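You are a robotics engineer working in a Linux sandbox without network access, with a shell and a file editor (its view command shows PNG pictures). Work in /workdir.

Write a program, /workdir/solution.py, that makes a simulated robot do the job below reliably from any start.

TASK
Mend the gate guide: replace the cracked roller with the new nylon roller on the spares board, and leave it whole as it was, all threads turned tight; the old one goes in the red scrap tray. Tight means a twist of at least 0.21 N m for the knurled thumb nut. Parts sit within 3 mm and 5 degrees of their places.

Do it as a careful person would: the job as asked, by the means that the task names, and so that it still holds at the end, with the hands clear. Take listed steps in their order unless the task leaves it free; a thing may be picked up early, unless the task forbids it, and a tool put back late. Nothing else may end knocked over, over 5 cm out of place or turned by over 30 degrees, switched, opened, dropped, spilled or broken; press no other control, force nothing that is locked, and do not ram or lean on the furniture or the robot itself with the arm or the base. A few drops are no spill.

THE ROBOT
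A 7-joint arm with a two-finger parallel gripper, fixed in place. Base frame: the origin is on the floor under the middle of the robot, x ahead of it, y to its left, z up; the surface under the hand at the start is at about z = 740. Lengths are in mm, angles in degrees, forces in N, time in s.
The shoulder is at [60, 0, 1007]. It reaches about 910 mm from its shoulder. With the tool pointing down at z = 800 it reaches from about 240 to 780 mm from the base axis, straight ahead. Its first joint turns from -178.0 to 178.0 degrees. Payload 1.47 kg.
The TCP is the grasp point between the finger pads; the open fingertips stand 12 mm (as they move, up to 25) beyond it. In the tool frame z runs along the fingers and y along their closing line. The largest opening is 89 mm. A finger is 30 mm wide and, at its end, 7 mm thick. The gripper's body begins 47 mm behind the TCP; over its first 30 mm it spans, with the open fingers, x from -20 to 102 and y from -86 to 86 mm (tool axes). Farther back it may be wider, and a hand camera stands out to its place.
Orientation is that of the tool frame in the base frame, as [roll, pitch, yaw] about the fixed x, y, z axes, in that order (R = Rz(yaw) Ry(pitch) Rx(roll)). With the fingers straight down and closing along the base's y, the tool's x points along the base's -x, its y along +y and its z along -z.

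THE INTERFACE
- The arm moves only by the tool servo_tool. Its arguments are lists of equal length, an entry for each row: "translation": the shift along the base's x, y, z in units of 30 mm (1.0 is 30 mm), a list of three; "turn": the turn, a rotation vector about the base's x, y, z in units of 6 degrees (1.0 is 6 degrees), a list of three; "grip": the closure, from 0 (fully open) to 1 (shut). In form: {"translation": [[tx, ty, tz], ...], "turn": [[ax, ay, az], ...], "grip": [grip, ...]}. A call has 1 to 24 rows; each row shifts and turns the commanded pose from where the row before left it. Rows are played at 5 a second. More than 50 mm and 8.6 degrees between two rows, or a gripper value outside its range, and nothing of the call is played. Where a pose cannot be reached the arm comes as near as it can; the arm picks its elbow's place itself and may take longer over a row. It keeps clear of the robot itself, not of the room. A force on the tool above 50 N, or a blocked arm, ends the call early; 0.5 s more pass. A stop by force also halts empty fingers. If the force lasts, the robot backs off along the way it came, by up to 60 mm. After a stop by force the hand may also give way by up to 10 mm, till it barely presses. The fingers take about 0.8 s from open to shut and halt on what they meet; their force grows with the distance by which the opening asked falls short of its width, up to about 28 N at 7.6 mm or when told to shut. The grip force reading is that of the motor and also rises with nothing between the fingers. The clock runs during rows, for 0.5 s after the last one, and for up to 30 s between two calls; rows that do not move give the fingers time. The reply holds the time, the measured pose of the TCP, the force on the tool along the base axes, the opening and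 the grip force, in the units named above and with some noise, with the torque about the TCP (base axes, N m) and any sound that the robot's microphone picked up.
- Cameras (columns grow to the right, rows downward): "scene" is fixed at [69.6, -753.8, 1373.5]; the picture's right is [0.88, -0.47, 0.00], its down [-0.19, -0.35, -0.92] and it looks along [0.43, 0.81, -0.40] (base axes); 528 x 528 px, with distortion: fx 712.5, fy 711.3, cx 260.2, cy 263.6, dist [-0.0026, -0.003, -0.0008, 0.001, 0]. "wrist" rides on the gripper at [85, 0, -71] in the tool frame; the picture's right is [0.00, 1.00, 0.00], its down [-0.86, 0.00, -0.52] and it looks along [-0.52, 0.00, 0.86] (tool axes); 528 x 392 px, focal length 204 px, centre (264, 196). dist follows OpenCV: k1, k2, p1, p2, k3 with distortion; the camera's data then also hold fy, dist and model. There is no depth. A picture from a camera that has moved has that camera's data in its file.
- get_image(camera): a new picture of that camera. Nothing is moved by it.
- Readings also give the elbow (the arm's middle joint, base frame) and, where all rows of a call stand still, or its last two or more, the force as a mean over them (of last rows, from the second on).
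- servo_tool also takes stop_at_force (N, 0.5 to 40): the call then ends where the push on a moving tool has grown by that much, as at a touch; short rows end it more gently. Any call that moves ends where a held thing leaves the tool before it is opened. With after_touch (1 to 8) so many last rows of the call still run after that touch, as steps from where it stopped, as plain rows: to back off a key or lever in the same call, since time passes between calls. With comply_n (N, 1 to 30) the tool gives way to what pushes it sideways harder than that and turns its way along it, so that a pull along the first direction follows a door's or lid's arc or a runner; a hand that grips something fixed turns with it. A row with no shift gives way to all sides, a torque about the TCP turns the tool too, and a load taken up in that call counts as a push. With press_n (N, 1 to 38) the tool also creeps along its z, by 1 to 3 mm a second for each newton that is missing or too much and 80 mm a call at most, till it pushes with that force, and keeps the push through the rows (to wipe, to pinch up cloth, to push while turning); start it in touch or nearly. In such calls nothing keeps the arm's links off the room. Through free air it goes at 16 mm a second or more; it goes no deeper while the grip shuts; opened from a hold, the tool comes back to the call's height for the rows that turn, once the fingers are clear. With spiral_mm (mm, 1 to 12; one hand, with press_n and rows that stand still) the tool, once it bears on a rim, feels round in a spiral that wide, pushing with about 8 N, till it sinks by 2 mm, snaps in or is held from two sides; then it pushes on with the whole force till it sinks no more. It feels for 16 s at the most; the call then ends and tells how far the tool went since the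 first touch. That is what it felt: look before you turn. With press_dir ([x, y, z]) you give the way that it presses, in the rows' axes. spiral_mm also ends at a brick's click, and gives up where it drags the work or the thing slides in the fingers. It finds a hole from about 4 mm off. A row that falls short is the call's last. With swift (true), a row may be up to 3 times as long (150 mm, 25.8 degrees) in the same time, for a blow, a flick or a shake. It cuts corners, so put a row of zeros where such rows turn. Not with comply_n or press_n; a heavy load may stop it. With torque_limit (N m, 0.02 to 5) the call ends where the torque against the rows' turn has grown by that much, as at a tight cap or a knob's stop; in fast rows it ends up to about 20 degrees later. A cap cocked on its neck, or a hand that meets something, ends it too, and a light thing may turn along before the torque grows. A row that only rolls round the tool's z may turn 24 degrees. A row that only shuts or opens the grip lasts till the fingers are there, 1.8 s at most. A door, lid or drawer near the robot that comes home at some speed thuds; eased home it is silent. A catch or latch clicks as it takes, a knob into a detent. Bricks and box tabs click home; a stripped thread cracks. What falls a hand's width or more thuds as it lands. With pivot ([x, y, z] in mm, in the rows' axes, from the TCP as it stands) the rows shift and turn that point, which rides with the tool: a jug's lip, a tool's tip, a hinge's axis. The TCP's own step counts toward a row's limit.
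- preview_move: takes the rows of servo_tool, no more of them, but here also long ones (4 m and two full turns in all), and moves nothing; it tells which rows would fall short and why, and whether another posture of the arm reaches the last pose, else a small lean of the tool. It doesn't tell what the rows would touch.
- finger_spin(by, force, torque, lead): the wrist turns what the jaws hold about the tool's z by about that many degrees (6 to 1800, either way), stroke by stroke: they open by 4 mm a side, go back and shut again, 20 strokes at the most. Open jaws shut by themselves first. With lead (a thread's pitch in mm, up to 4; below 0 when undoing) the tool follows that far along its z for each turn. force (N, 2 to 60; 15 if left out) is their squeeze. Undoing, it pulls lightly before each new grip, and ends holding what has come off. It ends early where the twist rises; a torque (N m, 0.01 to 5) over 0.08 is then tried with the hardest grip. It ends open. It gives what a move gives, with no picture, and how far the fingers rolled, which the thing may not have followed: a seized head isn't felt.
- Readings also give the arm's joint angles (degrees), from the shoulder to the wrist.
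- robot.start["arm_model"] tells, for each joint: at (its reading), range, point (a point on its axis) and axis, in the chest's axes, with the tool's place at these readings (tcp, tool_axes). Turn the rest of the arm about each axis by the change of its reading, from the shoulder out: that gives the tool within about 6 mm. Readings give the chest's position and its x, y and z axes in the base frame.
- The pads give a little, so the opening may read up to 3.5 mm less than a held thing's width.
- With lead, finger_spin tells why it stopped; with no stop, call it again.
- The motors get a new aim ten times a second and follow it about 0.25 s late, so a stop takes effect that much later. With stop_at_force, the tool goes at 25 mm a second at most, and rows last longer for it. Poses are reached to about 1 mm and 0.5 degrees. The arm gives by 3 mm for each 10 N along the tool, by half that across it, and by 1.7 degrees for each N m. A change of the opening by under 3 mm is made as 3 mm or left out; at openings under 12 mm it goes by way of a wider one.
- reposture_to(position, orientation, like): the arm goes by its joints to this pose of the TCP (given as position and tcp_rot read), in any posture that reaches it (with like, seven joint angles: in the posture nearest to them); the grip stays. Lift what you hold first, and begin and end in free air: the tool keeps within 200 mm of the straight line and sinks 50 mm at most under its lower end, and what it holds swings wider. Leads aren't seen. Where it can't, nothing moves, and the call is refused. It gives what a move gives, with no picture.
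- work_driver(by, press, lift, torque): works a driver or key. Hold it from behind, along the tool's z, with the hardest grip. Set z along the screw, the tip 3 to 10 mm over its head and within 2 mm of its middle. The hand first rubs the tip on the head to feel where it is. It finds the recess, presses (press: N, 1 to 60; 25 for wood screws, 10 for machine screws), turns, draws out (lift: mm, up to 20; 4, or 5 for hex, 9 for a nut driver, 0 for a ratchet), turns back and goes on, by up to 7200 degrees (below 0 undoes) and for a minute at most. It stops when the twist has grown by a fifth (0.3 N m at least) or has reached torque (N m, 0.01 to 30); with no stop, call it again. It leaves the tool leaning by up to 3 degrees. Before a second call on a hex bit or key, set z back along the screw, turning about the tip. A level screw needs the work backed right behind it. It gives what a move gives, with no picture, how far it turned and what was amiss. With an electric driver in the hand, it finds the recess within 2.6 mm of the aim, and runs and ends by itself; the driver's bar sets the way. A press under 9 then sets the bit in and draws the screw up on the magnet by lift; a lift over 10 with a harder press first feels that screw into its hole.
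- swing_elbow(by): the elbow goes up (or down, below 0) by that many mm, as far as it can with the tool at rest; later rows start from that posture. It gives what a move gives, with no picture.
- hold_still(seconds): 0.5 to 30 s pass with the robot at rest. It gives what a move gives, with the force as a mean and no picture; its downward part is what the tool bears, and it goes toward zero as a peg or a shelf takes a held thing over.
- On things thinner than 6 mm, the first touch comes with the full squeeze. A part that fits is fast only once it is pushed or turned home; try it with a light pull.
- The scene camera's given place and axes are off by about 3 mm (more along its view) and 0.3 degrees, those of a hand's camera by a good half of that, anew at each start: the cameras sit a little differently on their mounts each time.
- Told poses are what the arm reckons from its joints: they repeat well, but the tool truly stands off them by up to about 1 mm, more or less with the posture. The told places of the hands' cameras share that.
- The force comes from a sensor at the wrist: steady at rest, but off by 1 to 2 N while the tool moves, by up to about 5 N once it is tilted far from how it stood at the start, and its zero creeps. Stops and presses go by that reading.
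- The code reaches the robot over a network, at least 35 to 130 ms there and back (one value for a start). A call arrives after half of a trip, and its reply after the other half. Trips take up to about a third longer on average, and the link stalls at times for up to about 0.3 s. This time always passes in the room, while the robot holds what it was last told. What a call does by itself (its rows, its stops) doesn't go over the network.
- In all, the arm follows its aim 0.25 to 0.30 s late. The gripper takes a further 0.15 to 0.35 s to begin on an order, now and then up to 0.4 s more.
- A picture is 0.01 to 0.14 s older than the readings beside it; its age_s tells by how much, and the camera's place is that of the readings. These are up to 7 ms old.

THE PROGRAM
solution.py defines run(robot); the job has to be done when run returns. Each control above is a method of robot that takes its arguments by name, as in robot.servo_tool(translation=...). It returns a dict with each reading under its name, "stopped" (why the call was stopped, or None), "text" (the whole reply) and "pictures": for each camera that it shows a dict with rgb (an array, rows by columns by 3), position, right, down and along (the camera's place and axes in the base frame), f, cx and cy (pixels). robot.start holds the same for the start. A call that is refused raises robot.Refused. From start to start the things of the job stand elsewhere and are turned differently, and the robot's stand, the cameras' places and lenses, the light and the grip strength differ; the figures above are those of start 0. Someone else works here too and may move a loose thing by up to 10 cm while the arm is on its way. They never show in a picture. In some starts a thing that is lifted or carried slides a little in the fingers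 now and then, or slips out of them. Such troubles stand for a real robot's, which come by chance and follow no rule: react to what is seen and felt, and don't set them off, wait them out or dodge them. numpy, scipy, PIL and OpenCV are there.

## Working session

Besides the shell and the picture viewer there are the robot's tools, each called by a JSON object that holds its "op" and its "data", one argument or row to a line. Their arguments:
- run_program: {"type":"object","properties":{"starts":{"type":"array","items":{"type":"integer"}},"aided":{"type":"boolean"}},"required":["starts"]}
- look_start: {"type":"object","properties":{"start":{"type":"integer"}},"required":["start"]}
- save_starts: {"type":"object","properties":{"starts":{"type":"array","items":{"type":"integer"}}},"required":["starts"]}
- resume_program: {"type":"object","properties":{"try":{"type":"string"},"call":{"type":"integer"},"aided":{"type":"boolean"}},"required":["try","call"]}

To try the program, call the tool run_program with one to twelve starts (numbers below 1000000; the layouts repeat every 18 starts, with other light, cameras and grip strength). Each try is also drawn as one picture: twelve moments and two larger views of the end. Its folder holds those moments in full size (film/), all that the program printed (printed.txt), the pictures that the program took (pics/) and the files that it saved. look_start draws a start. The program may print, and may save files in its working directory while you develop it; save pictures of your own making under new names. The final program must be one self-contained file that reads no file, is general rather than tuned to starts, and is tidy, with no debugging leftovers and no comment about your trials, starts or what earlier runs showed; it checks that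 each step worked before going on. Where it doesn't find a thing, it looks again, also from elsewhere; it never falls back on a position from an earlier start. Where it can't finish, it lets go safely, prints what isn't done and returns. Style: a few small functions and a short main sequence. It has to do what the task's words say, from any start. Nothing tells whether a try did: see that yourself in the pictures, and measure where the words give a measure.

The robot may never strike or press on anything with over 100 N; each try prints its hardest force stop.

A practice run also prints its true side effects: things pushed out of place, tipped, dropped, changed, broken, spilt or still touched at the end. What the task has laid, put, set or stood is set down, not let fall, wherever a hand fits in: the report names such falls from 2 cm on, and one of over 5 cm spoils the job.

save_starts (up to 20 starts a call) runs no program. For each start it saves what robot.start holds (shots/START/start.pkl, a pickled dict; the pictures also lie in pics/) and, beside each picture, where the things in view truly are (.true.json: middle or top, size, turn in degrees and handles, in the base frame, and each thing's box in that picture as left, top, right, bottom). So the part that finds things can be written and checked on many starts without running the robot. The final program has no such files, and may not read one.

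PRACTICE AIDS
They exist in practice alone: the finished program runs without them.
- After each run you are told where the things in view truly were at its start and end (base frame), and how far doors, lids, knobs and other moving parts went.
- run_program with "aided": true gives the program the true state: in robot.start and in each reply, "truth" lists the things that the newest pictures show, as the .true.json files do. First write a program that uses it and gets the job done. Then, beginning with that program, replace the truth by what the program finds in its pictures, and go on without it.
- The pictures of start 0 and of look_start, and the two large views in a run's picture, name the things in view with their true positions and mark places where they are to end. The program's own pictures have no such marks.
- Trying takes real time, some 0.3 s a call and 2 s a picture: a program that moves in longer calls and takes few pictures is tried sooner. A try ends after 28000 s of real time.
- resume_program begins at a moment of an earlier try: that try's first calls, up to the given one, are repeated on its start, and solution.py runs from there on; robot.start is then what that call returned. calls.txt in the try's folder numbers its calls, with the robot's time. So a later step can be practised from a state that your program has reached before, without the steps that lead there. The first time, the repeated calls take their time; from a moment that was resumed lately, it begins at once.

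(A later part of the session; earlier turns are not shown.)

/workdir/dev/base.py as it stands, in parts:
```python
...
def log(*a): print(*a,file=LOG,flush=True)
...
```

{"op": "run_program", "data": {
  "starts": [3,4,6,7,13,16],
  "aided": true
}}

```text
start 3: the program ran to its end; ended at 1035 s after 216 calls; force stops 0; side effects: none; picture: runs/006_start3/film.png
truly, at the start (base frame, mm): gate guide base middle [548.0, 259.0, 789.0], turned -109.0 degrees; nylon roller middle [562.0, 302.0, 786.0], turned -109.0 degrees; roller spacer middle [562.0, 302.0, 812.0], turned -109.0 degrees; nylon roller middle [540.0, 460.0, 775.0], turned 0.0 degrees; roller spacer middle [533.0, 217.0, 812.0], turned -109.0 degrees; guide bridge middle [548.0, 259.0, 823.0], turned -109.0 degrees; knurled thumb nut middle [562.0, 302.0, 835.0], turned -109.0 degrees; knurled thumb nut middle [533.0, 217.0, 835.0], turned -109.0 degrees; cracked roller middle [533.0, 217.0, 786.0], turned -109.0 degrees; guide scrap top [623.0, -27.0, 744.0], turned -63.0 degrees; red scrap tray middle [623.0, -27.0, 757.0], turned -63.0 degrees
truly, at the end (base frame, mm): gate guide base middle [546.0, 259.0, 789.0], turned -109.0 degrees; nylon roller middle [561.0, 301.0, 786.0], turned -109.0 degrees; roller spacer middle [561.0, 301.0, 812.0], turned -109.0 degrees; nylon roller middle [540.0, 460.0, 775.0], turned 0.0 degrees; roller spacer middle [532.0, 216.0, 812.0], turned -109.0 degrees; guide bridge middle [546.0, 259.0, 823.0], turned -109.0 degrees; knurled thumb nut middle [561.0, 301.0, 835.0], turned 49.0 degrees; knurled thumb nut middle [532.0, 216.0, 835.0], turned 49.0 degrees; cracked roller middle [532.0, 216.0, 786.0], turned -108.0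 degrees; guide scrap top [623.0, -27.0, 744.0], turned -63.0 degrees; leaflet middle [846.0, 249.0, 873.0], turned -91.0 degrees; spares board middle [611.0, 524.0, 747.0], turned -85.0 degrees; red scrap tray middle [623.0, -27.0, 757.0], turned -63.0 degrees

start 4: the program ran to its end; ended at 919 s after 208 calls; force stops 0; side effects: none; picture: runs/006_start4/film.png
truly, at the start (base frame, mm): gate guide base middle [534.0, 249.0, 789.0], turned -106.0 degrees; nylon roller middle [547.0, 293.0, 786.0], turned -106.0 degrees; roller spacer middle [547.0, 293.0, 812.0], turned -106.0 degrees; nylon roller middle [518.0, 543.0, 775.0], turned 48.0 degrees; roller spacer middle [522.0, 206.0, 812.0], turned -106.0 degrees; guide bridge middle [534.0, 249.0, 823.0], turned -106.0 degrees; knurled thumb nut middle [547.0, 293.0, 835.0], turned -106.0 degrees; knurled thumb nut middle [522.0, 206.0, 835.0], turned -106.0 degrees; cracked roller middle [522.0, 206.0, 786.0], turned -106.0 degrees; guide scrap top [576.0, -35.0, 744.0], turned -71.0 degrees
truly, at the end (base frame, mm): gate guide base middle [533.0, 248.0, 789.0], turned -106.0 degrees; nylon roller middle [546.0, 291.0, 786.0], turned -106.0 degrees; roller spacer middle [546.0, 291.0, 812.0], turned -106.0 degrees; nylon roller middle [518.0, 543.0, 775.0], turned 48.0 degrees; roller spacer middle [521.0, 205.0, 812.0], turned -106.0 degrees; guide bridge middle [533.0, 248.0, 823.0], turned -106.0 degrees; knurled thumb nut middle [546.0, 291.0, 835.0], turned 52.0 degrees; knurled thumb nut middle [521.0, 205.0, 835.0], turned 55.0 degrees; cracked roller middle [521.0, 205.0, 786.0], turned -106.0 degrees; guide scrap top [576.0, -35.0, 744.0], turned -71.0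 degrees; leaflet middle [800.0, 260.0, 873.0], turned -90.0 degrees; spares board middle [590.0, 520.0, 747.0], turned -90.0 degrees; red scrap tray middle [576.0, -35.0, 757.0], turned -71.0 degrees

start 6: the program ran to its end; ended at 997 s after 221 calls; force stops 0; side effects: none; picture: runs/006_start6/film.png
truly, at the start (base frame, mm): gate guide base middle [595.0, 207.0, 789.0], turned -126.0 degrees; nylon roller middle [621.0, 244.0, 786.0], turned -126.0 degrees; roller spacer middle [621.0, 244.0, 812.0], turned -126.0 degrees; nylon roller middle [574.0, 523.0, 775.0], turned 46.0 degrees; roller spacer middle [568.0, 171.0, 812.0], turned -126.0 degrees; guide bridge middle [595.0, 207.0, 823.0], turned -126.0 degrees; knurled thumb nut middle [621.0, 244.0, 835.0], turned -126.0 degrees; knurled thumb nut middle [568.0, 171.0, 835.0], turned -126.0 degrees; cracked roller middle [568.0, 171.0, 786.0], turned -126.0 degrees; guide scrap top [613.0, -14.0, 744.0], turned -76.0 degrees; red scrap tray middle [613.0, -14.0, 757.0], turned -76.0 degrees
truly, at the end (base frame, mm): gate guide base middle [586.0, 202.0, 789.0], turned -124.0 degrees; nylon roller middle [611.0, 240.0, 786.0], turned -124.0 degrees; roller spacer middle [611.0, 240.0, 812.0], turned -124.0 degrees; nylon roller middle [574.0, 523.0, 775.0], turned 46.0 degrees; roller spacer middle [561.0, 165.0, 812.0], turned -115.0 degrees; guide bridge middle [586.0, 202.0, 823.0], turned -124.0 degrees; knurled thumb nut middle [611.0, 240.0, 835.0], turned 31.0 degrees; knurled thumb nut middle [561.0, 165.0, 835.0], turned 171.0 degrees; cracked roller middle [561.0, 165.0, 786.0], turned -124.0 degrees; leaflet middle [845.0, 240.0, 873.0], turned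 -90.0 degrees; red scrap tray middle [613.0, -14.0, 757.0], turned -76.0 degrees; spares board middle [614.0, 524.0, 747.0], turned -101.0 degrees

start 7: the program ran to its end; ended at 1020 s after 225 calls; force stops 0; side effects: none; picture: runs/006_start7/film.png
truly, at the start (base frame, mm): gate guide base middle [498.0, 334.0, 789.0], turned -76.0 degrees; nylon roller middle [487.0, 378.0, 786.0], turned -76.0 degrees; roller spacer middle [487.0, 378.0, 812.0], turned -76.0 degrees; nylon roller middle [539.0, 507.0, 775.0], turned 167.0 degrees; roller spacer middle [508.0, 291.0, 812.0], turned -76.0 degrees; guide bridge middle [498.0, 334.0, 823.0], turned -76.0 degrees; knurled thumb nut middle [487.0, 378.0, 835.0], turned -76.0 degrees; knurled thumb nut middle [508.0, 291.0, 835.0], turned -76.0 degrees; cracked roller middle [508.0, 291.0, 786.0], turned -76.0 degrees; guide scrap top [569.0, 10.0, 744.0], turned -97.0 degrees
truly, at the end (base frame, mm): gate guide base middle [498.0, 325.0, 789.0], turned -76.0 degrees; nylon roller middle [487.0, 368.0, 786.0], turned -76.0 degrees; roller spacer middle [487.0, 368.0, 812.0], turned -76.0 degrees; nylon roller middle [539.0, 507.0, 775.0], turned 167.0 degrees; roller spacer middle [509.0, 281.0, 812.0], turned -77.0 degrees; guide bridge middle [498.0, 324.0, 823.0], turned -75.0 degrees; knurled thumb nut middle [487.0, 368.0, 835.0], turned 83.0 degrees; knurled thumb nut middle [509.0, 281.0, 835.0], turned 67.0 degrees; cracked roller middle [510.0, 282.0, 786.0], turned -76.0 degrees; guide scrap top [569.0, 10.0, 744.0], turned -97.0 degrees; spares board middle [582.0, 567.0, 747.0], turned -94.0 degrees; leaflet middle [800.0, 310.0, 873.0], turned -90.0 degrees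; red scrap tray middle [569.0, 10.0, 757.0], turned -97.0 degrees

start 13: the program ran to its end; ended at 964 s after 224 calls; force stops 0; side effects: none; picture: runs/006_start13/film.png
truly, at the start (base frame, mm): gate guide base middle [542.0, 311.0, 789.0], turned -121.0 degrees; nylon roller middle [565.0, 350.0, 786.0], turned -121.0 degrees; roller spacer middle [565.0, 350.0, 812.0], turned -121.0 degrees; nylon roller middle [613.0, 530.0, 775.0], turned 27.0 degrees; roller spacer middle [519.0, 272.0, 812.0], turned -121.0 degrees; guide bridge middle [542.0, 311.0, 823.0], turned -121.0 degrees; knurled thumb nut middle [565.0, 350.0, 835.0], turned -121.0 degrees; knurled thumb nut middle [519.0, 272.0, 835.0], turned -121.0 degrees; cracked roller middle [519.0, 272.0, 786.0], turned -121.0 degrees; guide scrap top [595.0, 23.0, 744.0], turned -77.0 degrees; red scrap tray middle [595.0, 23.0, 757.0], turned -77.0 degrees
truly, at the end (base frame, mm): gate guide base middle [532.0, 304.0, 789.0], turned -122.0 degrees; nylon roller middle [556.0, 342.0, 786.0], turned -122.0 degrees; roller spacer middle [556.0, 342.0, 812.0], turned -122.0 degrees; nylon roller middle [613.0, 530.0, 775.0], turned 27.0 degrees; roller spacer middle [507.0, 266.0, 812.0], turned -112.0 degrees; guide bridge middle [532.0, 305.0, 823.0], turned -123.0 degrees; knurled thumb nut middle [556.0, 342.0, 835.0], turned 31.0 degrees; knurled thumb nut middle [507.0, 266.0, 835.0], turned 39.0 degrees; cracked roller middle [507.0, 267.0, 786.0], turned -123.0 degrees; leaflet middle [800.0, 310.0, 873.0], turned -90.0 degrees; spares board middle [578.0, 557.0, 747.0], turned -91.0 degrees; red scrap tray middle [595.0, 23.0, 757.0], turned -77.0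 degrees

start 16: the program ran to its end; ended at 695 s after 215 calls; force stops 0; side effects: none; picture: runs/006_start16/film.png
truly, at the start (base frame, mm): gate guide base middle [559.0, 275.0, 789.0], turned -88.0 degrees; nylon roller middle [557.0, 320.0, 786.0], turned -88.0 degrees; roller spacer middle [557.0, 320.0, 812.0], turned -88.0 degrees; nylon roller middle [643.0, 517.0, 775.0], turned -92.0 degrees; roller spacer middle [561.0, 230.0, 812.0], turned -88.0 degrees; guide bridge middle [559.0, 275.0, 823.0], turned -88.0 degrees; knurled thumb nut middle [557.0, 320.0, 835.0], turned -88.0 degrees; knurled thumb nut middle [561.0, 230.0, 835.0], turned -88.0 degrees; cracked roller middle [561.0, 230.0, 786.0], turned -88.0 degrees; guide scrap top [593.0, -11.0, 744.0], turned -93.0 degrees; red scrap tray middle [593.0, -11.0, 757.0], turned -93.0 degrees
truly, at the end (base frame, mm): gate guide base middle [562.0, 274.0, 789.0], turned -86.0 degrees; nylon roller middle [559.0, 318.0, 786.0], turned -86.0 degrees; roller spacer middle [559.0, 318.0, 812.0], turned -86.0 degrees; nylon roller middle [643.0, 517.0, 775.0], turned -92.0 degrees; roller spacer middle [565.0, 229.0, 812.0], turned -86.0 degrees; guide bridge middle [562.0, 274.0, 823.0], turned -87.0 degrees; knurled thumb nut middle [230.0, 284.0, 748.0], turned 93.0 degrees; knurled thumb nut middle [562.0, 235.0, 840.0], turned 29.0 degrees; cracked roller middle [565.0, 229.0, 786.0], turned -87.0 degrees; guide scrap top [593.0, -11.0, 744.0], turned -93.0 degrees; leaflet middle [790.0, 267.0, 873.0], turned -90.0 degrees; spares board middle [565.0, 511.0, 747.0], turned -84.0 degrees; red scrap tray middle [593.0, -11.0, 757.0], turned -93.0 degrees
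```

```bash
cd /workdir; cat > dev/short.sh <<'EOF'
sed 's/the force on the tool changed.*/TOUCH/; s/rot \[[^]]*\]//; s/mean force: \[[^]]*\]//; s/\.0,/,/g; s/\.0\]/]/g; s/ j7 [-0-9.]*//; s/fingers rolled/r/; s/ strokes/s/; s/, /,/g; s/ M \[[^,]*,[^,]*,\([^]]*\)\]/ Mz \1/'
EOF
grep -v '^g \|^parked\|^end' runs/006_start3/log.txt | sh dev/short.sh | cut -c1-260
```

```text
cfg (0,0,25,1)
at nut t 15.3 p [533.4,216.8,855.3]  F [-0.4,-0.2,-0.2] Mz 0.01 w 48.1 0.1 
spin t 84.7 p [533.1,216.5,859.3]  F [-0.3,0.2,-0.4] Mz 0.01 w 45.1 0.1  | r: -1030.0 |s: 6
spin t 148.4 p [533.3,216.1,861.7]  F [0,-0.2,-0.3] Mz 0 w 45.1 0.0  | r: -710.0 |s: 5
spin t 221.8 p [532.9,215.8,863.3]  F [-0.3,-0.1,-0.4] Mz 0 w 44.8 0.0  | r: -621.0 |s: 6
spin t 274.2 p [532.8,216.5,868.8]  F [-0.3,-0.2,-0.9] Mz -0.01 w 30.0 27.6 r: -360.0 |s: 6 | stopped: it has come off its thread and is still held
at nut t 295.6 p [561.6,301.5,855.9]  F [-0.3,-0.2,-0.2] Mz -0.01 w 47.4 0.1 
spin t 365.5 p [561.8,301.2,859.4]  F [-0.3,0,-0.4] Mz -0.01 w 45.1 0.0  | r: -1030.0 |s: 6
spin t 429.4 p [561.2,300.2,861.9]  F [-0.5,0.2,-0.2] Mz 0 w 45.1 0.0  | r: -740.0 |s: 5
spin t 476.0 p [561,300.7,868.6]  F [-0.5,0.6,-0.7] Mz -0.01 w 30.0 27.7 r: -540.0 |s: 4 | stopped: it has come off its thread and is still held
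bridge t 504.0 p [547.5,259.6,841.6]  F [-0.6,-0.5,0.8] Mz -0.01 w 31.8 27.6 
roller above t 559.6 p [532.7,216.3,883.9]  F [-0.4,0.2,-0.5] Mz 0 w 40.0 28.0 
roller down 0.1 t 566.4 p [532.8,216.5,808.3]  F [-0.6,0.2,0.5] Mz -0.01 w 40.0 27.7 stopped in row 3: TOUCH
spacer above t 589.4 p [531.9,215.4,869]  F [-0.5,0.4,-0.4] Mz 0 w 24.1 27.8 
spacer down -0.9 t 593.0 p [532.7,215.9,831.5]  F [-0.3,0.3,0.6] Mz 0 w 24.1 28.2 stopped in row 14: TOUCH
bridge above t 612.0 p [547.1,258.8,867.6]  F [-0.5,0.3,-2.6] Mz 0 w 31.8 27.5 
bridge down -0.1 t 614.5 p [547.2,259.1,844.9]  F [-0.2,0,-1.9] Mz 0.02 w 31.8 28.2 stopped in row 9: TOUCH
nut above t 633.7 p [533,216.4,870.1]  F [-0.4,0,-0.4] Mz 0 w 30.0 28.1 
nut down -2.2 t 635.3 p [532.4,216.2,862.4]  F [-0.4,0.1,0.2] Mz -0.01 w 30.0 27.8 stopped in row 4: TOUCH
[([427,301,748],70,0),([532,216,842],69,0)]
preturn t 637.6 p [532.7,215.4,862.5]  F [0.8,-1.4,-0.5] Mz 0.01 w 30.0 27.9 
[([427,301,748],70,0),([532,216,842],1,0)]
spin t 701.3 p [532.5,215.4,860.7]  F [-0.3,0.1,0] Mz 0 w 45.1 0.1  | r: 890.0 |s: 6
[([427,301,748],70,0),([532,216,839],-169,0)]
spin t 767.0 p [532.1,215.1,859.5]  F [-0.5,0,-0.2] Mz -0.01 w 45.1 0.1  | r: 900.0 |s: 6
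[([427,301,748],70,0),([532,216,836],10,0)]
spin t 806.6 p [532.2,215.4,859]  F [-0.5,0.2,-0.1] Mz 0 w 44.8 0.1  | r: 323.0 |s: 4 | stopped: the twist at the wrist rose to the torque asked for
[([427,301,748],70,0),([532,216,835],49,0)]
the twist at the wrist rose to the torque asked for ['stopped','text','time','position','tcp_rot','wrist_force','mean force','moment','gripper_width','finger_force','joint angles','elbow','chest position','chest axes','r','strokes','truth','pictures']
nut above t 825.3 p [561.8,301.4,870.6]  F [-0.6,-0.2,-0.5] Mz 0 w 30.0 27.9 
nut down -1.1 t 826.7 p [561.8,301,863.5]  F [-0.4,0,0.3] Mz -0.01 w 30.0 28.0 stopped in row 4: TOUCH
[([561,301,842],70,0),([532,216,835],49,0)]
preturn t 829.1 p [561.7,300.3,863.6]  F [0,-2.2,1.5] Mz -0.02 w 30.0 28.1 
[([561,301,842],2,0),([532,216,835],49,0)]
spin t 894.5 p [561.4,300.7,862.2]  F [-0.2,0.2,-0.2] Mz 0.01 w 45.1 0.0  | r: 880.0 |s: 6
[([561,301,839],-158,0),([532,216,835],49,0)]
spin t 960.2 p [561.2,300.1,861]  F [-0.1,0.2,0.1] Mz 0 w 45.1 0.0  | r: 900.0 |s: 6
[([561,301,836],22,0),([532,216,835],49,0)]
spin t 1031.3 p [561.3,300.1,860.5]  F [0.1,-0.1,-0.3] Mz 0 w 45.5 0.0  | r: 309.0 |s: 9 | stopped: the twist at the wrist rose to the torque asked for
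[([561,301,835],49,0),([532,216,835],49,0)]
the twist at the wrist rose to the torque asked for ['stopped','text','time','position','tcp_rot','wrist_force','mean force','moment','gripper_width','finger_force','joint angles','elbow','chest position','chest axes','r','strokes','truth','pictures']
```

```bash
cd /workdir; for s in 4 6 7 13 16; do grep '^cfg\| down \| spiral \|preturn\|STOPPED\|stopped: [a-z]' runs/006_start$s/log.txt | grep -v 'come off' | sh dev/short.sh | sed 's/ t [0-9.]* p \[[^]]*\]//; s/ w [0-9.]* [0-9.]*//; s/stopped in row//' | cut -c1-200; done
```

```text
cfg (0.8,0,15,0)
roller down 0.3  F [-0.2,-0.5,0.7] Mz -0.01  3: TOUCH
spacer down -0.5  F [0,0,0.6] Mz 0  14: TOUCH
bridge down -0.1  F [0.1,0.6,-2.2] Mz 0  9: TOUCH
nut down -1.8  F [0.3,0.4,-0.1] Mz 0.01  4: TOUCH
spin  F [0.2,-0.2,-0.3] Mz -0.01  | r: 370.0 |s: 5 | stopped: the twist at the wrist rose to the torque asked for
nut down -1.9  F [0.1,0.2,0.2] Mz 0.01  4: TOUCH
spin  F [0.2,-0.2,0] Mz -0.01  | r: 324.0 |s: 4 | stopped: the twist at the wrist rose to the torque asked for
cfg (0,1.2,25,0)
roller down 8.2  F [0.5,-2.1,0.5] Mz 0.02  24: TOUCH
roller spiral 8.1  F [8.2,-1.8,6.5] Mz 0.01  | the tool went since the first touch: [-4.8,-8,-0.1]
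roller down 8.1  F [0.6,-1.5,0.4] Mz 0.01  2: TOUCH
spacer down 0.0  F [-0.2,-1.2,0.8] Mz 0.02  14: TOUCH
bridge down 3.3  F [0.2,-1.8,-2.9] Mz -0.04  8: TOUCH
bridge spiral -0.9  F [-3.7,7.8,5.1] Mz -0.26  | the tool went since the first touch: [-3.2,1.2,-0.6]
nut down -1.2  F [1.7,-1.9,-0.9] Mz 0  4: TOUCH
spin  F [-0.2,-0.9,0.5] Mz 0  | r: 426.0 |s: 5 | stopped: the twist at the wrist rose to the torque asked for
nut down -0.7  F [4.1,1.3,-1.6] Mz 0  4: TOUCH
spin  F [-0.2,-1,0.3] Mz 0.02  | r: 363.0 |s: 5 | stopped: the twist at the wrist rose to the torque asked for
cfg (1.6,0,25,1)
STOPPED  F [-0.8,-0.3,1.1] Mz 0.01  6: the held thing left the tool; the commanded pose is now the measured one
roller down 51.7  F [-1.1,0.3,2] Mz 0.01  11: TOUCH
roller spiral -0.2  F [2.7,7.1,6.4] Mz -0.01  | the tool went since the first touch: [-3.6,-6.5,-0.1]
spacer down 10.1  F [-1.8,1.7,0.8] Mz 0.01  11: TOUCH
spacer spiral -0.9  F [1.4,2.9,4.4] Mz 0  | the tool went since the first touch: [-0.7,0.6,-1.2]
bridge down 7.8  F [0,1.5,-2.2] Mz -0.04  7: TOUCH
bridge spiral -0.0  F [-1.8,8.6,5.1] Mz -0.21  | the tool went since the first touch: [3,-3.3,-0.5]
nut down -1.3  F [-0.3,1.1,0.9] Mz 0.04  4: TOUCH
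preturn  F [-2.1,1.6,3.5] Mz 0.04 
spin  F [-0.7,0,0.9] Mz 0  | r: 316.0 |s: 5 | stopped: the twist at the wrist rose to the torque asked for
nut down -2.4  F [-0.9,0.6,1.3] Mz 0.02  4: TOUCH
preturn  F [-3.1,1.4,2.5] Mz 0.03 
spin  F [-0.6,0,1.6] Mz 0  | r: 323.0 |s: 4 | stopped: the twist at the wrist rose to the torque asked for
cfg (0,2.2,15,1)
roller down 51.7  F [1,-0.2,1.4] Mz 0.01  11: TOUCH
roller spiral -0.7  F [-3.8,3.5,9.4] Mz -0.02  | the tool went since the first touch: [0.9,1.5,-0.2]
spacer down 10.2  F [0.9,-1,0.8] Mz 0  11: TOUCH
spacer spiral -1.0  F [9,-3,9.7] Mz 0  | the tool went since the first touch: [-6.9,-6.1,-0.4]
bridge down 18.5  F [0,0.2,-1.6] Mz 0  4: TOUCH
bridge spiral -1.0  F [-0.2,0.2,-1.7] Mz 0.01  | the tool went since the first touch: [2.3,-2,-19.2] |  3: it sank and bears again,or is held from two sides; the commanded pose is now the measured one
nut down -1.5  F [1.2,-1.9,1.3] Mz -0.01  4: TOUCH
preturn  F [-3.1,-3.3,2.9] Mz -0.02 
spin  F [0,-0.2,0.2] Mz -0.01  | r: 344.0 |s: 5 | stopped: the twist at the wrist rose to the torque asked for
nut down -1.9  F [2.4,-0.5,-3.7] Mz -0.02  4: TOUCH
preturn  F [-0.3,-6.5,-2.2] Mz -0.02 out of reach,approached as far as the arm can: row 7 (row 7: joint 7 at its end (1 is at the shoulder); short by 0.0 mm and 2.0 degrees)
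spin  F [-0.1,-0.1,0.5] Mz -0.01  | r: 364.0 |s: 5 | stopped: the twist at the wrist rose to the torque asked for
cfg (-3,0,25,1)
STOPPED  F [-0.1,0.7,0.5] Mz 0 heard: thud |  21: the held thing left the tool; the commanded pose is now the measured one
roller down 52.3  F [-0.6,-1.2,0.9] Mz 0  10: TOUCH
roller spiral 0.2  F [-0.3,0,0.8] Mz -0.01  | the tool went since the first touch: [-0.7,-1.9,-51.6] |  3: it sank and bears again,or is held from two sides; the commanded pose is now the measured one
spacer down 29.6  F [-0.3,0,0.2] Mz 0  5: TOUCH
spacer spiral 0.1  F [0.9,-0.5,1.1] Mz 0  | the tool went since the first touch: [-0.6,-1.7,-11.8] |  3: it sank and bears again,or is held from two sides; the commanded pose is now the measured one
bridge down 19.1  F [-0.2,0.3,-1] Mz 0.02  4: TOUCH
bridge spiral -0.1  F [-0.5,0.4,-1.3] Mz 0  | the tool went since the first touch: [-1.1,-3.7,-19.1] |  3: it sank and bears again,or is held from two sides; the commanded pose is now the measured one
nut down 2.0  F [-0.5,0.4,0.9] Mz 0.01  4: TOUCH
preturn  F [-0.5,-0.3,4.1] Mz 0.01 
spin  F [-0.3,0.7,0.7] Mz 0.01  | r: 0.0 |s: 0 | stopped: the grip shut on nothing
nut down -1.8  F [-0.3,0.3,1.1] Mz 0.01  4: TOUCH
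preturn  F [0.6,-1.2,4.9] Mz 0.03 
spin  F [0,0.3,0.9] Mz 0.01  | r: 0.0 |s: 0 | stopped: the jaws are shut,and hold nothing
```

```bash
cd /workdir; for s in 7 16; do echo == $s; grep -A2 -B1 'STOPPED' runs/006_start$s/log.txt | sh dev/short.sh | cut -c1-330; done; grep 'parked' runs/006_start16/log.txt | sh dev/short.sh;  tail -14 runs/006_start16/log.txt | sh dev/short.sh | cut -c1-200; python3 - <<'EOF'
import pickle,glob,numpy as np
for d in sorted(glob.glob('runs/006_*')):
    out=[]
    for f in sorted(glob.glob(d+'/p0*.pkl')):
        p=pickle.load(open(f,'rb'))
        if p['tag'] in('held_bridge','grip_bri','grip_nut','grip_spa','seat'):
            L=[t for t in p['truth'] if 'centre' in t]
            t=min(L,key=lambda t:np.linalg.norm(np.array(t['centre'])-p['tcp']+[0,0,20]))
            q=p['R'].T@(np.array(t['centre'])-p['tcp'])
            out.append(p['tag']+'(%.0f,%.0f|%d)'%(q[0],q[2],t['tilt']))
    print(d,' '.join(out))
EOF
```

```text
== 7
spin t 196.6 p [507.9,290.7,868.8]  F [-0.4,0,0.1] Mz -0.01 w 30.1 28.3 r: -540.0 |s: 4 | stopped: it has come off its thread and is still held
STOPPED t 208.3 p [389.3,234.5,780.3]  F [-0.8,-0.3,1.1] Mz 0.01 w 0.0 22.0 stopped in row 6: the held thing left the tool; the commanded pose is now the measured one
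parked nut [([487,378,835],-76,0),([388,234,748],89,0)]
g [('e base',498,334,789,-76,0),('roller',487,378,786,-76,0),('spacer',487,378,812,-76,0),('spacer',508,291,812,-76,0),('bridge',498,334,823,-76,0),('mb nut',487,378,835,-76,0),('roller',508,291,786,-76,0)]
== 16
spin t 470.6 p [557.6,319,869.9]  F [-0.3,0.3,-0.4] Mz 0 w 29.5 27.2 r: -332.0 |s: 6 | stopped: it has come off its thread and is still held
STOPPED t 476.2 p [487.5,292.2,890.4]  F [-0.1,0.7,0.5] Mz 0 w 0.0 22.6 heard: thud | stopped in row 21: the held thing left the tool; the commanded pose is now the measured one
parked nut [([247,283,748],94,180),([431,203,748],92,0)]
g [('e base',562,274,789,-86,0),('roller',559,318,786,-86,0),('spacer',559,318,812,-86,0),('spacer',565,229,812,-87,0),('bridge',562,274,823,-86,0),('roller',565,229,786,-87,0)]
parked nut [([557,320,835],-88,0),([431,203,748],92,0)]
parked nut [([247,283,748],94,180),([431,203,748],92,0)]
parked bridge [([354,267,744],-88,0)]
parked spacer [([559,318,812],-86,0),([426,340,746],-88,0)]
[([247,283,748],94,180),([565,233,846],25,0)]
spin t 655.0 p [563.5,236.3,869.4]  F [-0.3,0.7,0.7] Mz 0.01 w 17.2 27.8  | r: 0.0 |s: 0 | stopped: the grip shut on nothing
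[([247,283,748],94,180),([561,238,842],28,71)]
the grip shut on nothing ['stopped','text','time','position','tcp_rot','wrist_force','mean force','moment','gripper_width','finger_force','joint angles','elbow','chest position','chest axes','r','stro
g [('e base',562,274,789,-86,0),('roller',559,318,786,-86,0),('spacer',559,318,812,-86,0),('spacer',565,229,812,-86,0),('bridge',562,274,823,-87,0),('mb nut',562,235,840,29,50),('roller',565,229,786,-
nut above t 684.1 p [558.3,321.7,870]  F [-0.1,0.5,0.4] Mz 0.01 w 0.0 22.8 
nut down -1.8 t 685.8 p [558.4,321.5,862.8]  F [-0.3,0.3,1.1] Mz 0.01 w 0.0 23.0 stopped in row 4: TOUCH
[([230,284,748],93,180),([562,235,840],29,50)]
preturn t 688.0 p [559.1,321.8,862.9]  F [0.6,-1.2,4.9] Mz 0.03 w 0.0 22.6 
[([230,284,748],93,180),([562,235,840],29,50)]
spin t 690.1 p [558.9,321.8,863]  F [0,0.3,0.9] Mz 0.01 w 0.0 22.6  | r: 0.0 |s: 0 | stopped: the jaws are shut,and hold nothing
[([230,284,748],93,180),([562,235,840],29,51)]
the jaws are shut,and hold nothing ['stopped','text','time','position','tcp_rot','wrist_force','mean force','moment','gripper_width','finger_force','joint angles','elbow','chest position','chest axes'
end [('e base',562,274,789,-86,0),('roller',559,318,786,-86,0),('spacer',559,318,812,-86,0),('spacer',565,229,812,-86,0),('bridge',562,274,823,-87,0),('mb nut',562,235,840,29,51),('roller',565,229,786
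runs/006_start13 grip_spa(-0,20|0) grip_bri(-0,22|0) held_bridge(0,21|0) grip_nut(0,21|0) seat(-0,21|0) seat(0,21|0) grip_nut(-1,21|1) seat(-1,21|0) seat(-0,20|0)
runs/006_start16 grip_spa(0,20|0) grip_bri(0,22|0) held_bridge(0,22|0) grip_nut(0,21|0) seat(-0,21|0) seat(-0,21|0) grip_nut(-3,26|180) seat(4,51|0) seat(2,51|0)
runs/006_start3 grip_spa(0,20|0) grip_bri(0,22|0) held_bridge(0,22|0) grip_nut(-0,21|1) seat(0,20|0) seat(1,21|0) grip_nut(0,21|0) seat(0,22|0) seat(1,22|0)
runs/006_start4 grip_spa(-0,20|0) grip_bri(-0,22|0) held_bridge(-0,22|0) grip_nut(0,21|0) seat(-0,21|0) grip_nut(1,21|0) seat(0,21|0)
runs/006_start6 grip_spa(1,20|0) grip_bri(1,22|0) held_bridge(-0,22|0) grip_nut(-1,21|0) seat(-0,19|0) grip_nut(0,22|1) seat(0,22|0)
runs/006_start7 grip_spa(0,21|0) grip_bri(1,22|0) held_bridge(0,22|0) grip_nut(-0,21|1) seat(-1,21|0) seat(-1,21|0) grip_nut(0,20|1) seat(0,20|0) seat(0,20|0)
```

```bash
cd /workdir; cat > dev/col.py <<'EOF'
import pickle,glob,numpy as np,cv2,collections
def proj(p,P):
    q=(np.atleast_2d(P)-p['position'])@np.array([p['right'],p['down'],p['along']]).T
    return q[:,:2]/q[:,2:]*p['f']+[p['cx'],p['cy']]
def feat(rgb):
    g=np.log(cv2.GaussianBlur(rgb.astype(np.float32),(0,0),0.8)+4)
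    return np.dstack([g[...,0]-g[...,1],g[...,1]-g[...,2],g.mean(2)])
S=collections.defaultdict(list)
for d in sorted(glob.glob('runs/00[456]_*')):
    refs=[]
    for f in sorted(glob.glob(d+'/p0*.pkl')):
        p=pickle.load(open(f,'rb')); F=feat(p['rgb'])
        sub=F[:230:3,::3].reshape(-1,3); m=(sub[:,0]>0.1)&(sub[:,0]<0.6)&(sub[:,1]>0.12)&(sub[:,1]<0.65)
        ref=np.median(sub[m],0); refs.append(ref)
        for t in p['truth'] or []:
            if 'centre' not in t or t['tilt']: continue
            c=np.array(t['centre']); a=np.radians(t['yaw']); u=np.array([np.cos(a),np.sin(a),0]); v=np.array([-u[1],u[0],0]); top=np.array([0,0,t['size'][2]/2])
            n=t['name']; ring=lambda r:[c+top+r*(np.cos(k)*u+np.sin(k)*v) for k in np.arange(8)*.785]
            if n=='gate guide base': P=[c+[0,0,-37]+x*u+y*v for x in(-85,85) for y in (-42,42)]
            elif 'nut' in n: P=ring(9.5)
            elif n=='roller spacer':
                if c[2]>800: continue
                P=ring(9.5)
            elif 'roller' in n:
                if c[2]==786: continue
                P=ring(13)
            elif 'bridge' in n: P=[c+top+x*u for x in(-25,-10,10,25)]; n+='_low' if c[2]<800 else ''
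            elif 'board' in n: P=ring(60)
            elif 'tray' in n: P=[c-top+x*u for x in(-25,25)]
            else: continue
            uv=proj(p,np.array(P)).round().astype(int); uv=uv[(uv[:,0]>0)&(uv[:,0]<527)&(uv[:,1]>0)&(uv[:,1]<225)]
            if len(uv)>1: S[n].append(np.median(F[uv[:,1],uv[:,0]],0)-ref)
        S['table'].extend(sub[m][::500]-ref)
    refs=np.array(refs); print(d[5:],refs.mean(0).round(2),refs.std(0).round(3))
for n,L in S.items(): print(n,len(L),*[np.percentile(np.array(L)[:,k],[2,10,50,90,98]).round(2) for k in range(3)])
EOF
python3 dev/col.py
```

```text
004_start0 [0.17 0.27 4.54] [0.005 0.01  0.153]
005_start1 [0.26 0.31 4.71] [0.005 0.01  0.075]
005_start10 [0.22 0.28 4.7 ] [0.012 0.008 0.074]
005_start11 [0.17 0.28 4.82] [0.009 0.016 0.049]
005_start12 [0.22 0.29 4.66] [0.004 0.01  0.076]
005_start14 [0.24 0.31 4.67] [0.008 0.01  0.055]
005_start15 [0.16 0.26 4.63] [0.007 0.012 0.051]
005_start2 [0.14 0.23 4.83] [0.011 0.005 0.09 ]
005_start5 [0.14 0.23 4.41] [0.005 0.012 0.098]
005_start8 [0.17 0.26 4.67] [0.008 0.008 0.098]
005_start9 [0.22 0.27 4.89] [0.007 0.012 0.1  ]
006_start13 [0.2  0.25 4.74] [0.003 0.004 0.09 ]
006_start16 [0.17 0.26 4.52] [0.004 0.009 0.122]
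006_start3 [0.15 0.25 4.81] [0.003 0.004 0.081]
006_start4 [0.18 0.21 4.77] [0.004 0.005 0.073]
006_start6 [0.18 0.27 4.56] [0.003 0.004 0.079]
006_start7 [0.16 0.24 4.6 ] [0.003 0.007 0.14 ]
gate guide base 373 [-0.14 -0.13 -0.12 -0.1  -0.02] [-0.19 -0.18 -0.16 -0.12  0.1 ] [-0.79 -0.69 -0.44 -0.2  -0.08]
guide bridge 230 [-0.22 -0.15 -0.11 -0.09 -0.05] [-0.28 -0.21 -0.12 -0.09 -0.01] [-0.43 -0.36 -0.15  0.65  0.93]
knurled thumb nut 496 [-0.18 -0.16  0.12  0.16  0.18] [-0.25  0.09  0.71  0.89  1.02] [-1.25 -1.04 -0.45  0.74  0.91]
table 12492 [-0.11 -0.04  0.    0.03  0.05] [-0.13 -0.05 -0.    0.04  0.08] [-0.91 -0.48 -0.    0.21  0.36]
guide bridge_low 66 [-0.18 -0.17 -0.16 -0.13 -0.13] [-0.26 -0.25 -0.21 -0.16 -0.15] [-0.16  0.01  0.71  0.99  1.33]
roller spacer 29 [-0.14 -0.09  0.09  0.14  0.15] [-0.06  0.05  0.46  0.78  0.84] [-0.98 -0.9  -0.46  0.6   0.67]
cracked roller 2 [-0.08 -0.08 -0.07 -0.07 -0.06] [0.05 0.05 0.06 0.06 0.07] [-0.07 -0.06  0.03  0.12  0.14]
red scrap tray 56 [0.28 0.44 0.53 0.59 0.62] [-0.14 -0.13 -0.1  -0.07 -0.04] [-0.54 -0.47 -0.22 -0.04  0.01]
nylon roller 88 [-0.24 -0.19 -0.15 -0.13 -0.12] [-0.26 -0.23 -0.16 -0.15 -0.14] [0.35 0.41 0.57 0.85 0.89]
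spares board 85 [-0.07 -0.06 -0.05 -0.02 -0.  ] [-0.06 -0.03 -0.01  0.01  0.02] [-0.08  0.04  0.18  0.33  0.47]
```

```bash
cd /workdir; cat > dev/fv.py <<'EOF'
import pickle,glob,numpy as np,cv2,sys
def feat(rgb,s=0.8):
    g=np.log(cv2.GaussianBlur(rgb.astype(np.float32),(0,0),s)+4)
    return np.dstack([g[...,0]-g[...,1],g[...,1]-g[...,2],g.mean(2)])
rows=[]
for f in ['runs/005_start5/p000_over.pkl','runs/005_start2/p000_over.pkl','runs/004_start0/p021_overA.pkl',glob.glob('runs/006_start16/*find.pkl')[-1]]:
    p=pickle.load(open(f,'rb')); F=feat(p['rgb'],1.2)
    sub=F[:230:3,::3].reshape(-1,3); m=(sub[:,0]>0.1)&(sub[:,0]<0.6)&(sub[:,1]>0.12)&(sub[:,1]<0.65)
    F=F-np.median(sub[m],0)
    g=lambda x,s:cv2.cvtColor(np.clip(128+x*s,0,255).astype(np.uint8),cv2.COLOR_GRAY2BGR)
    rows.append(np.hstack([p['rgb'][:,:,::-1],g(F[...,0]+F[...,1],300),g(F[...,1]-F[...,0],800)])[:300])
cv2.imwrite('pics/a.png',np.vstack(rows))
EOF
python3 dev/fv.py
```

```text
(no output)
```

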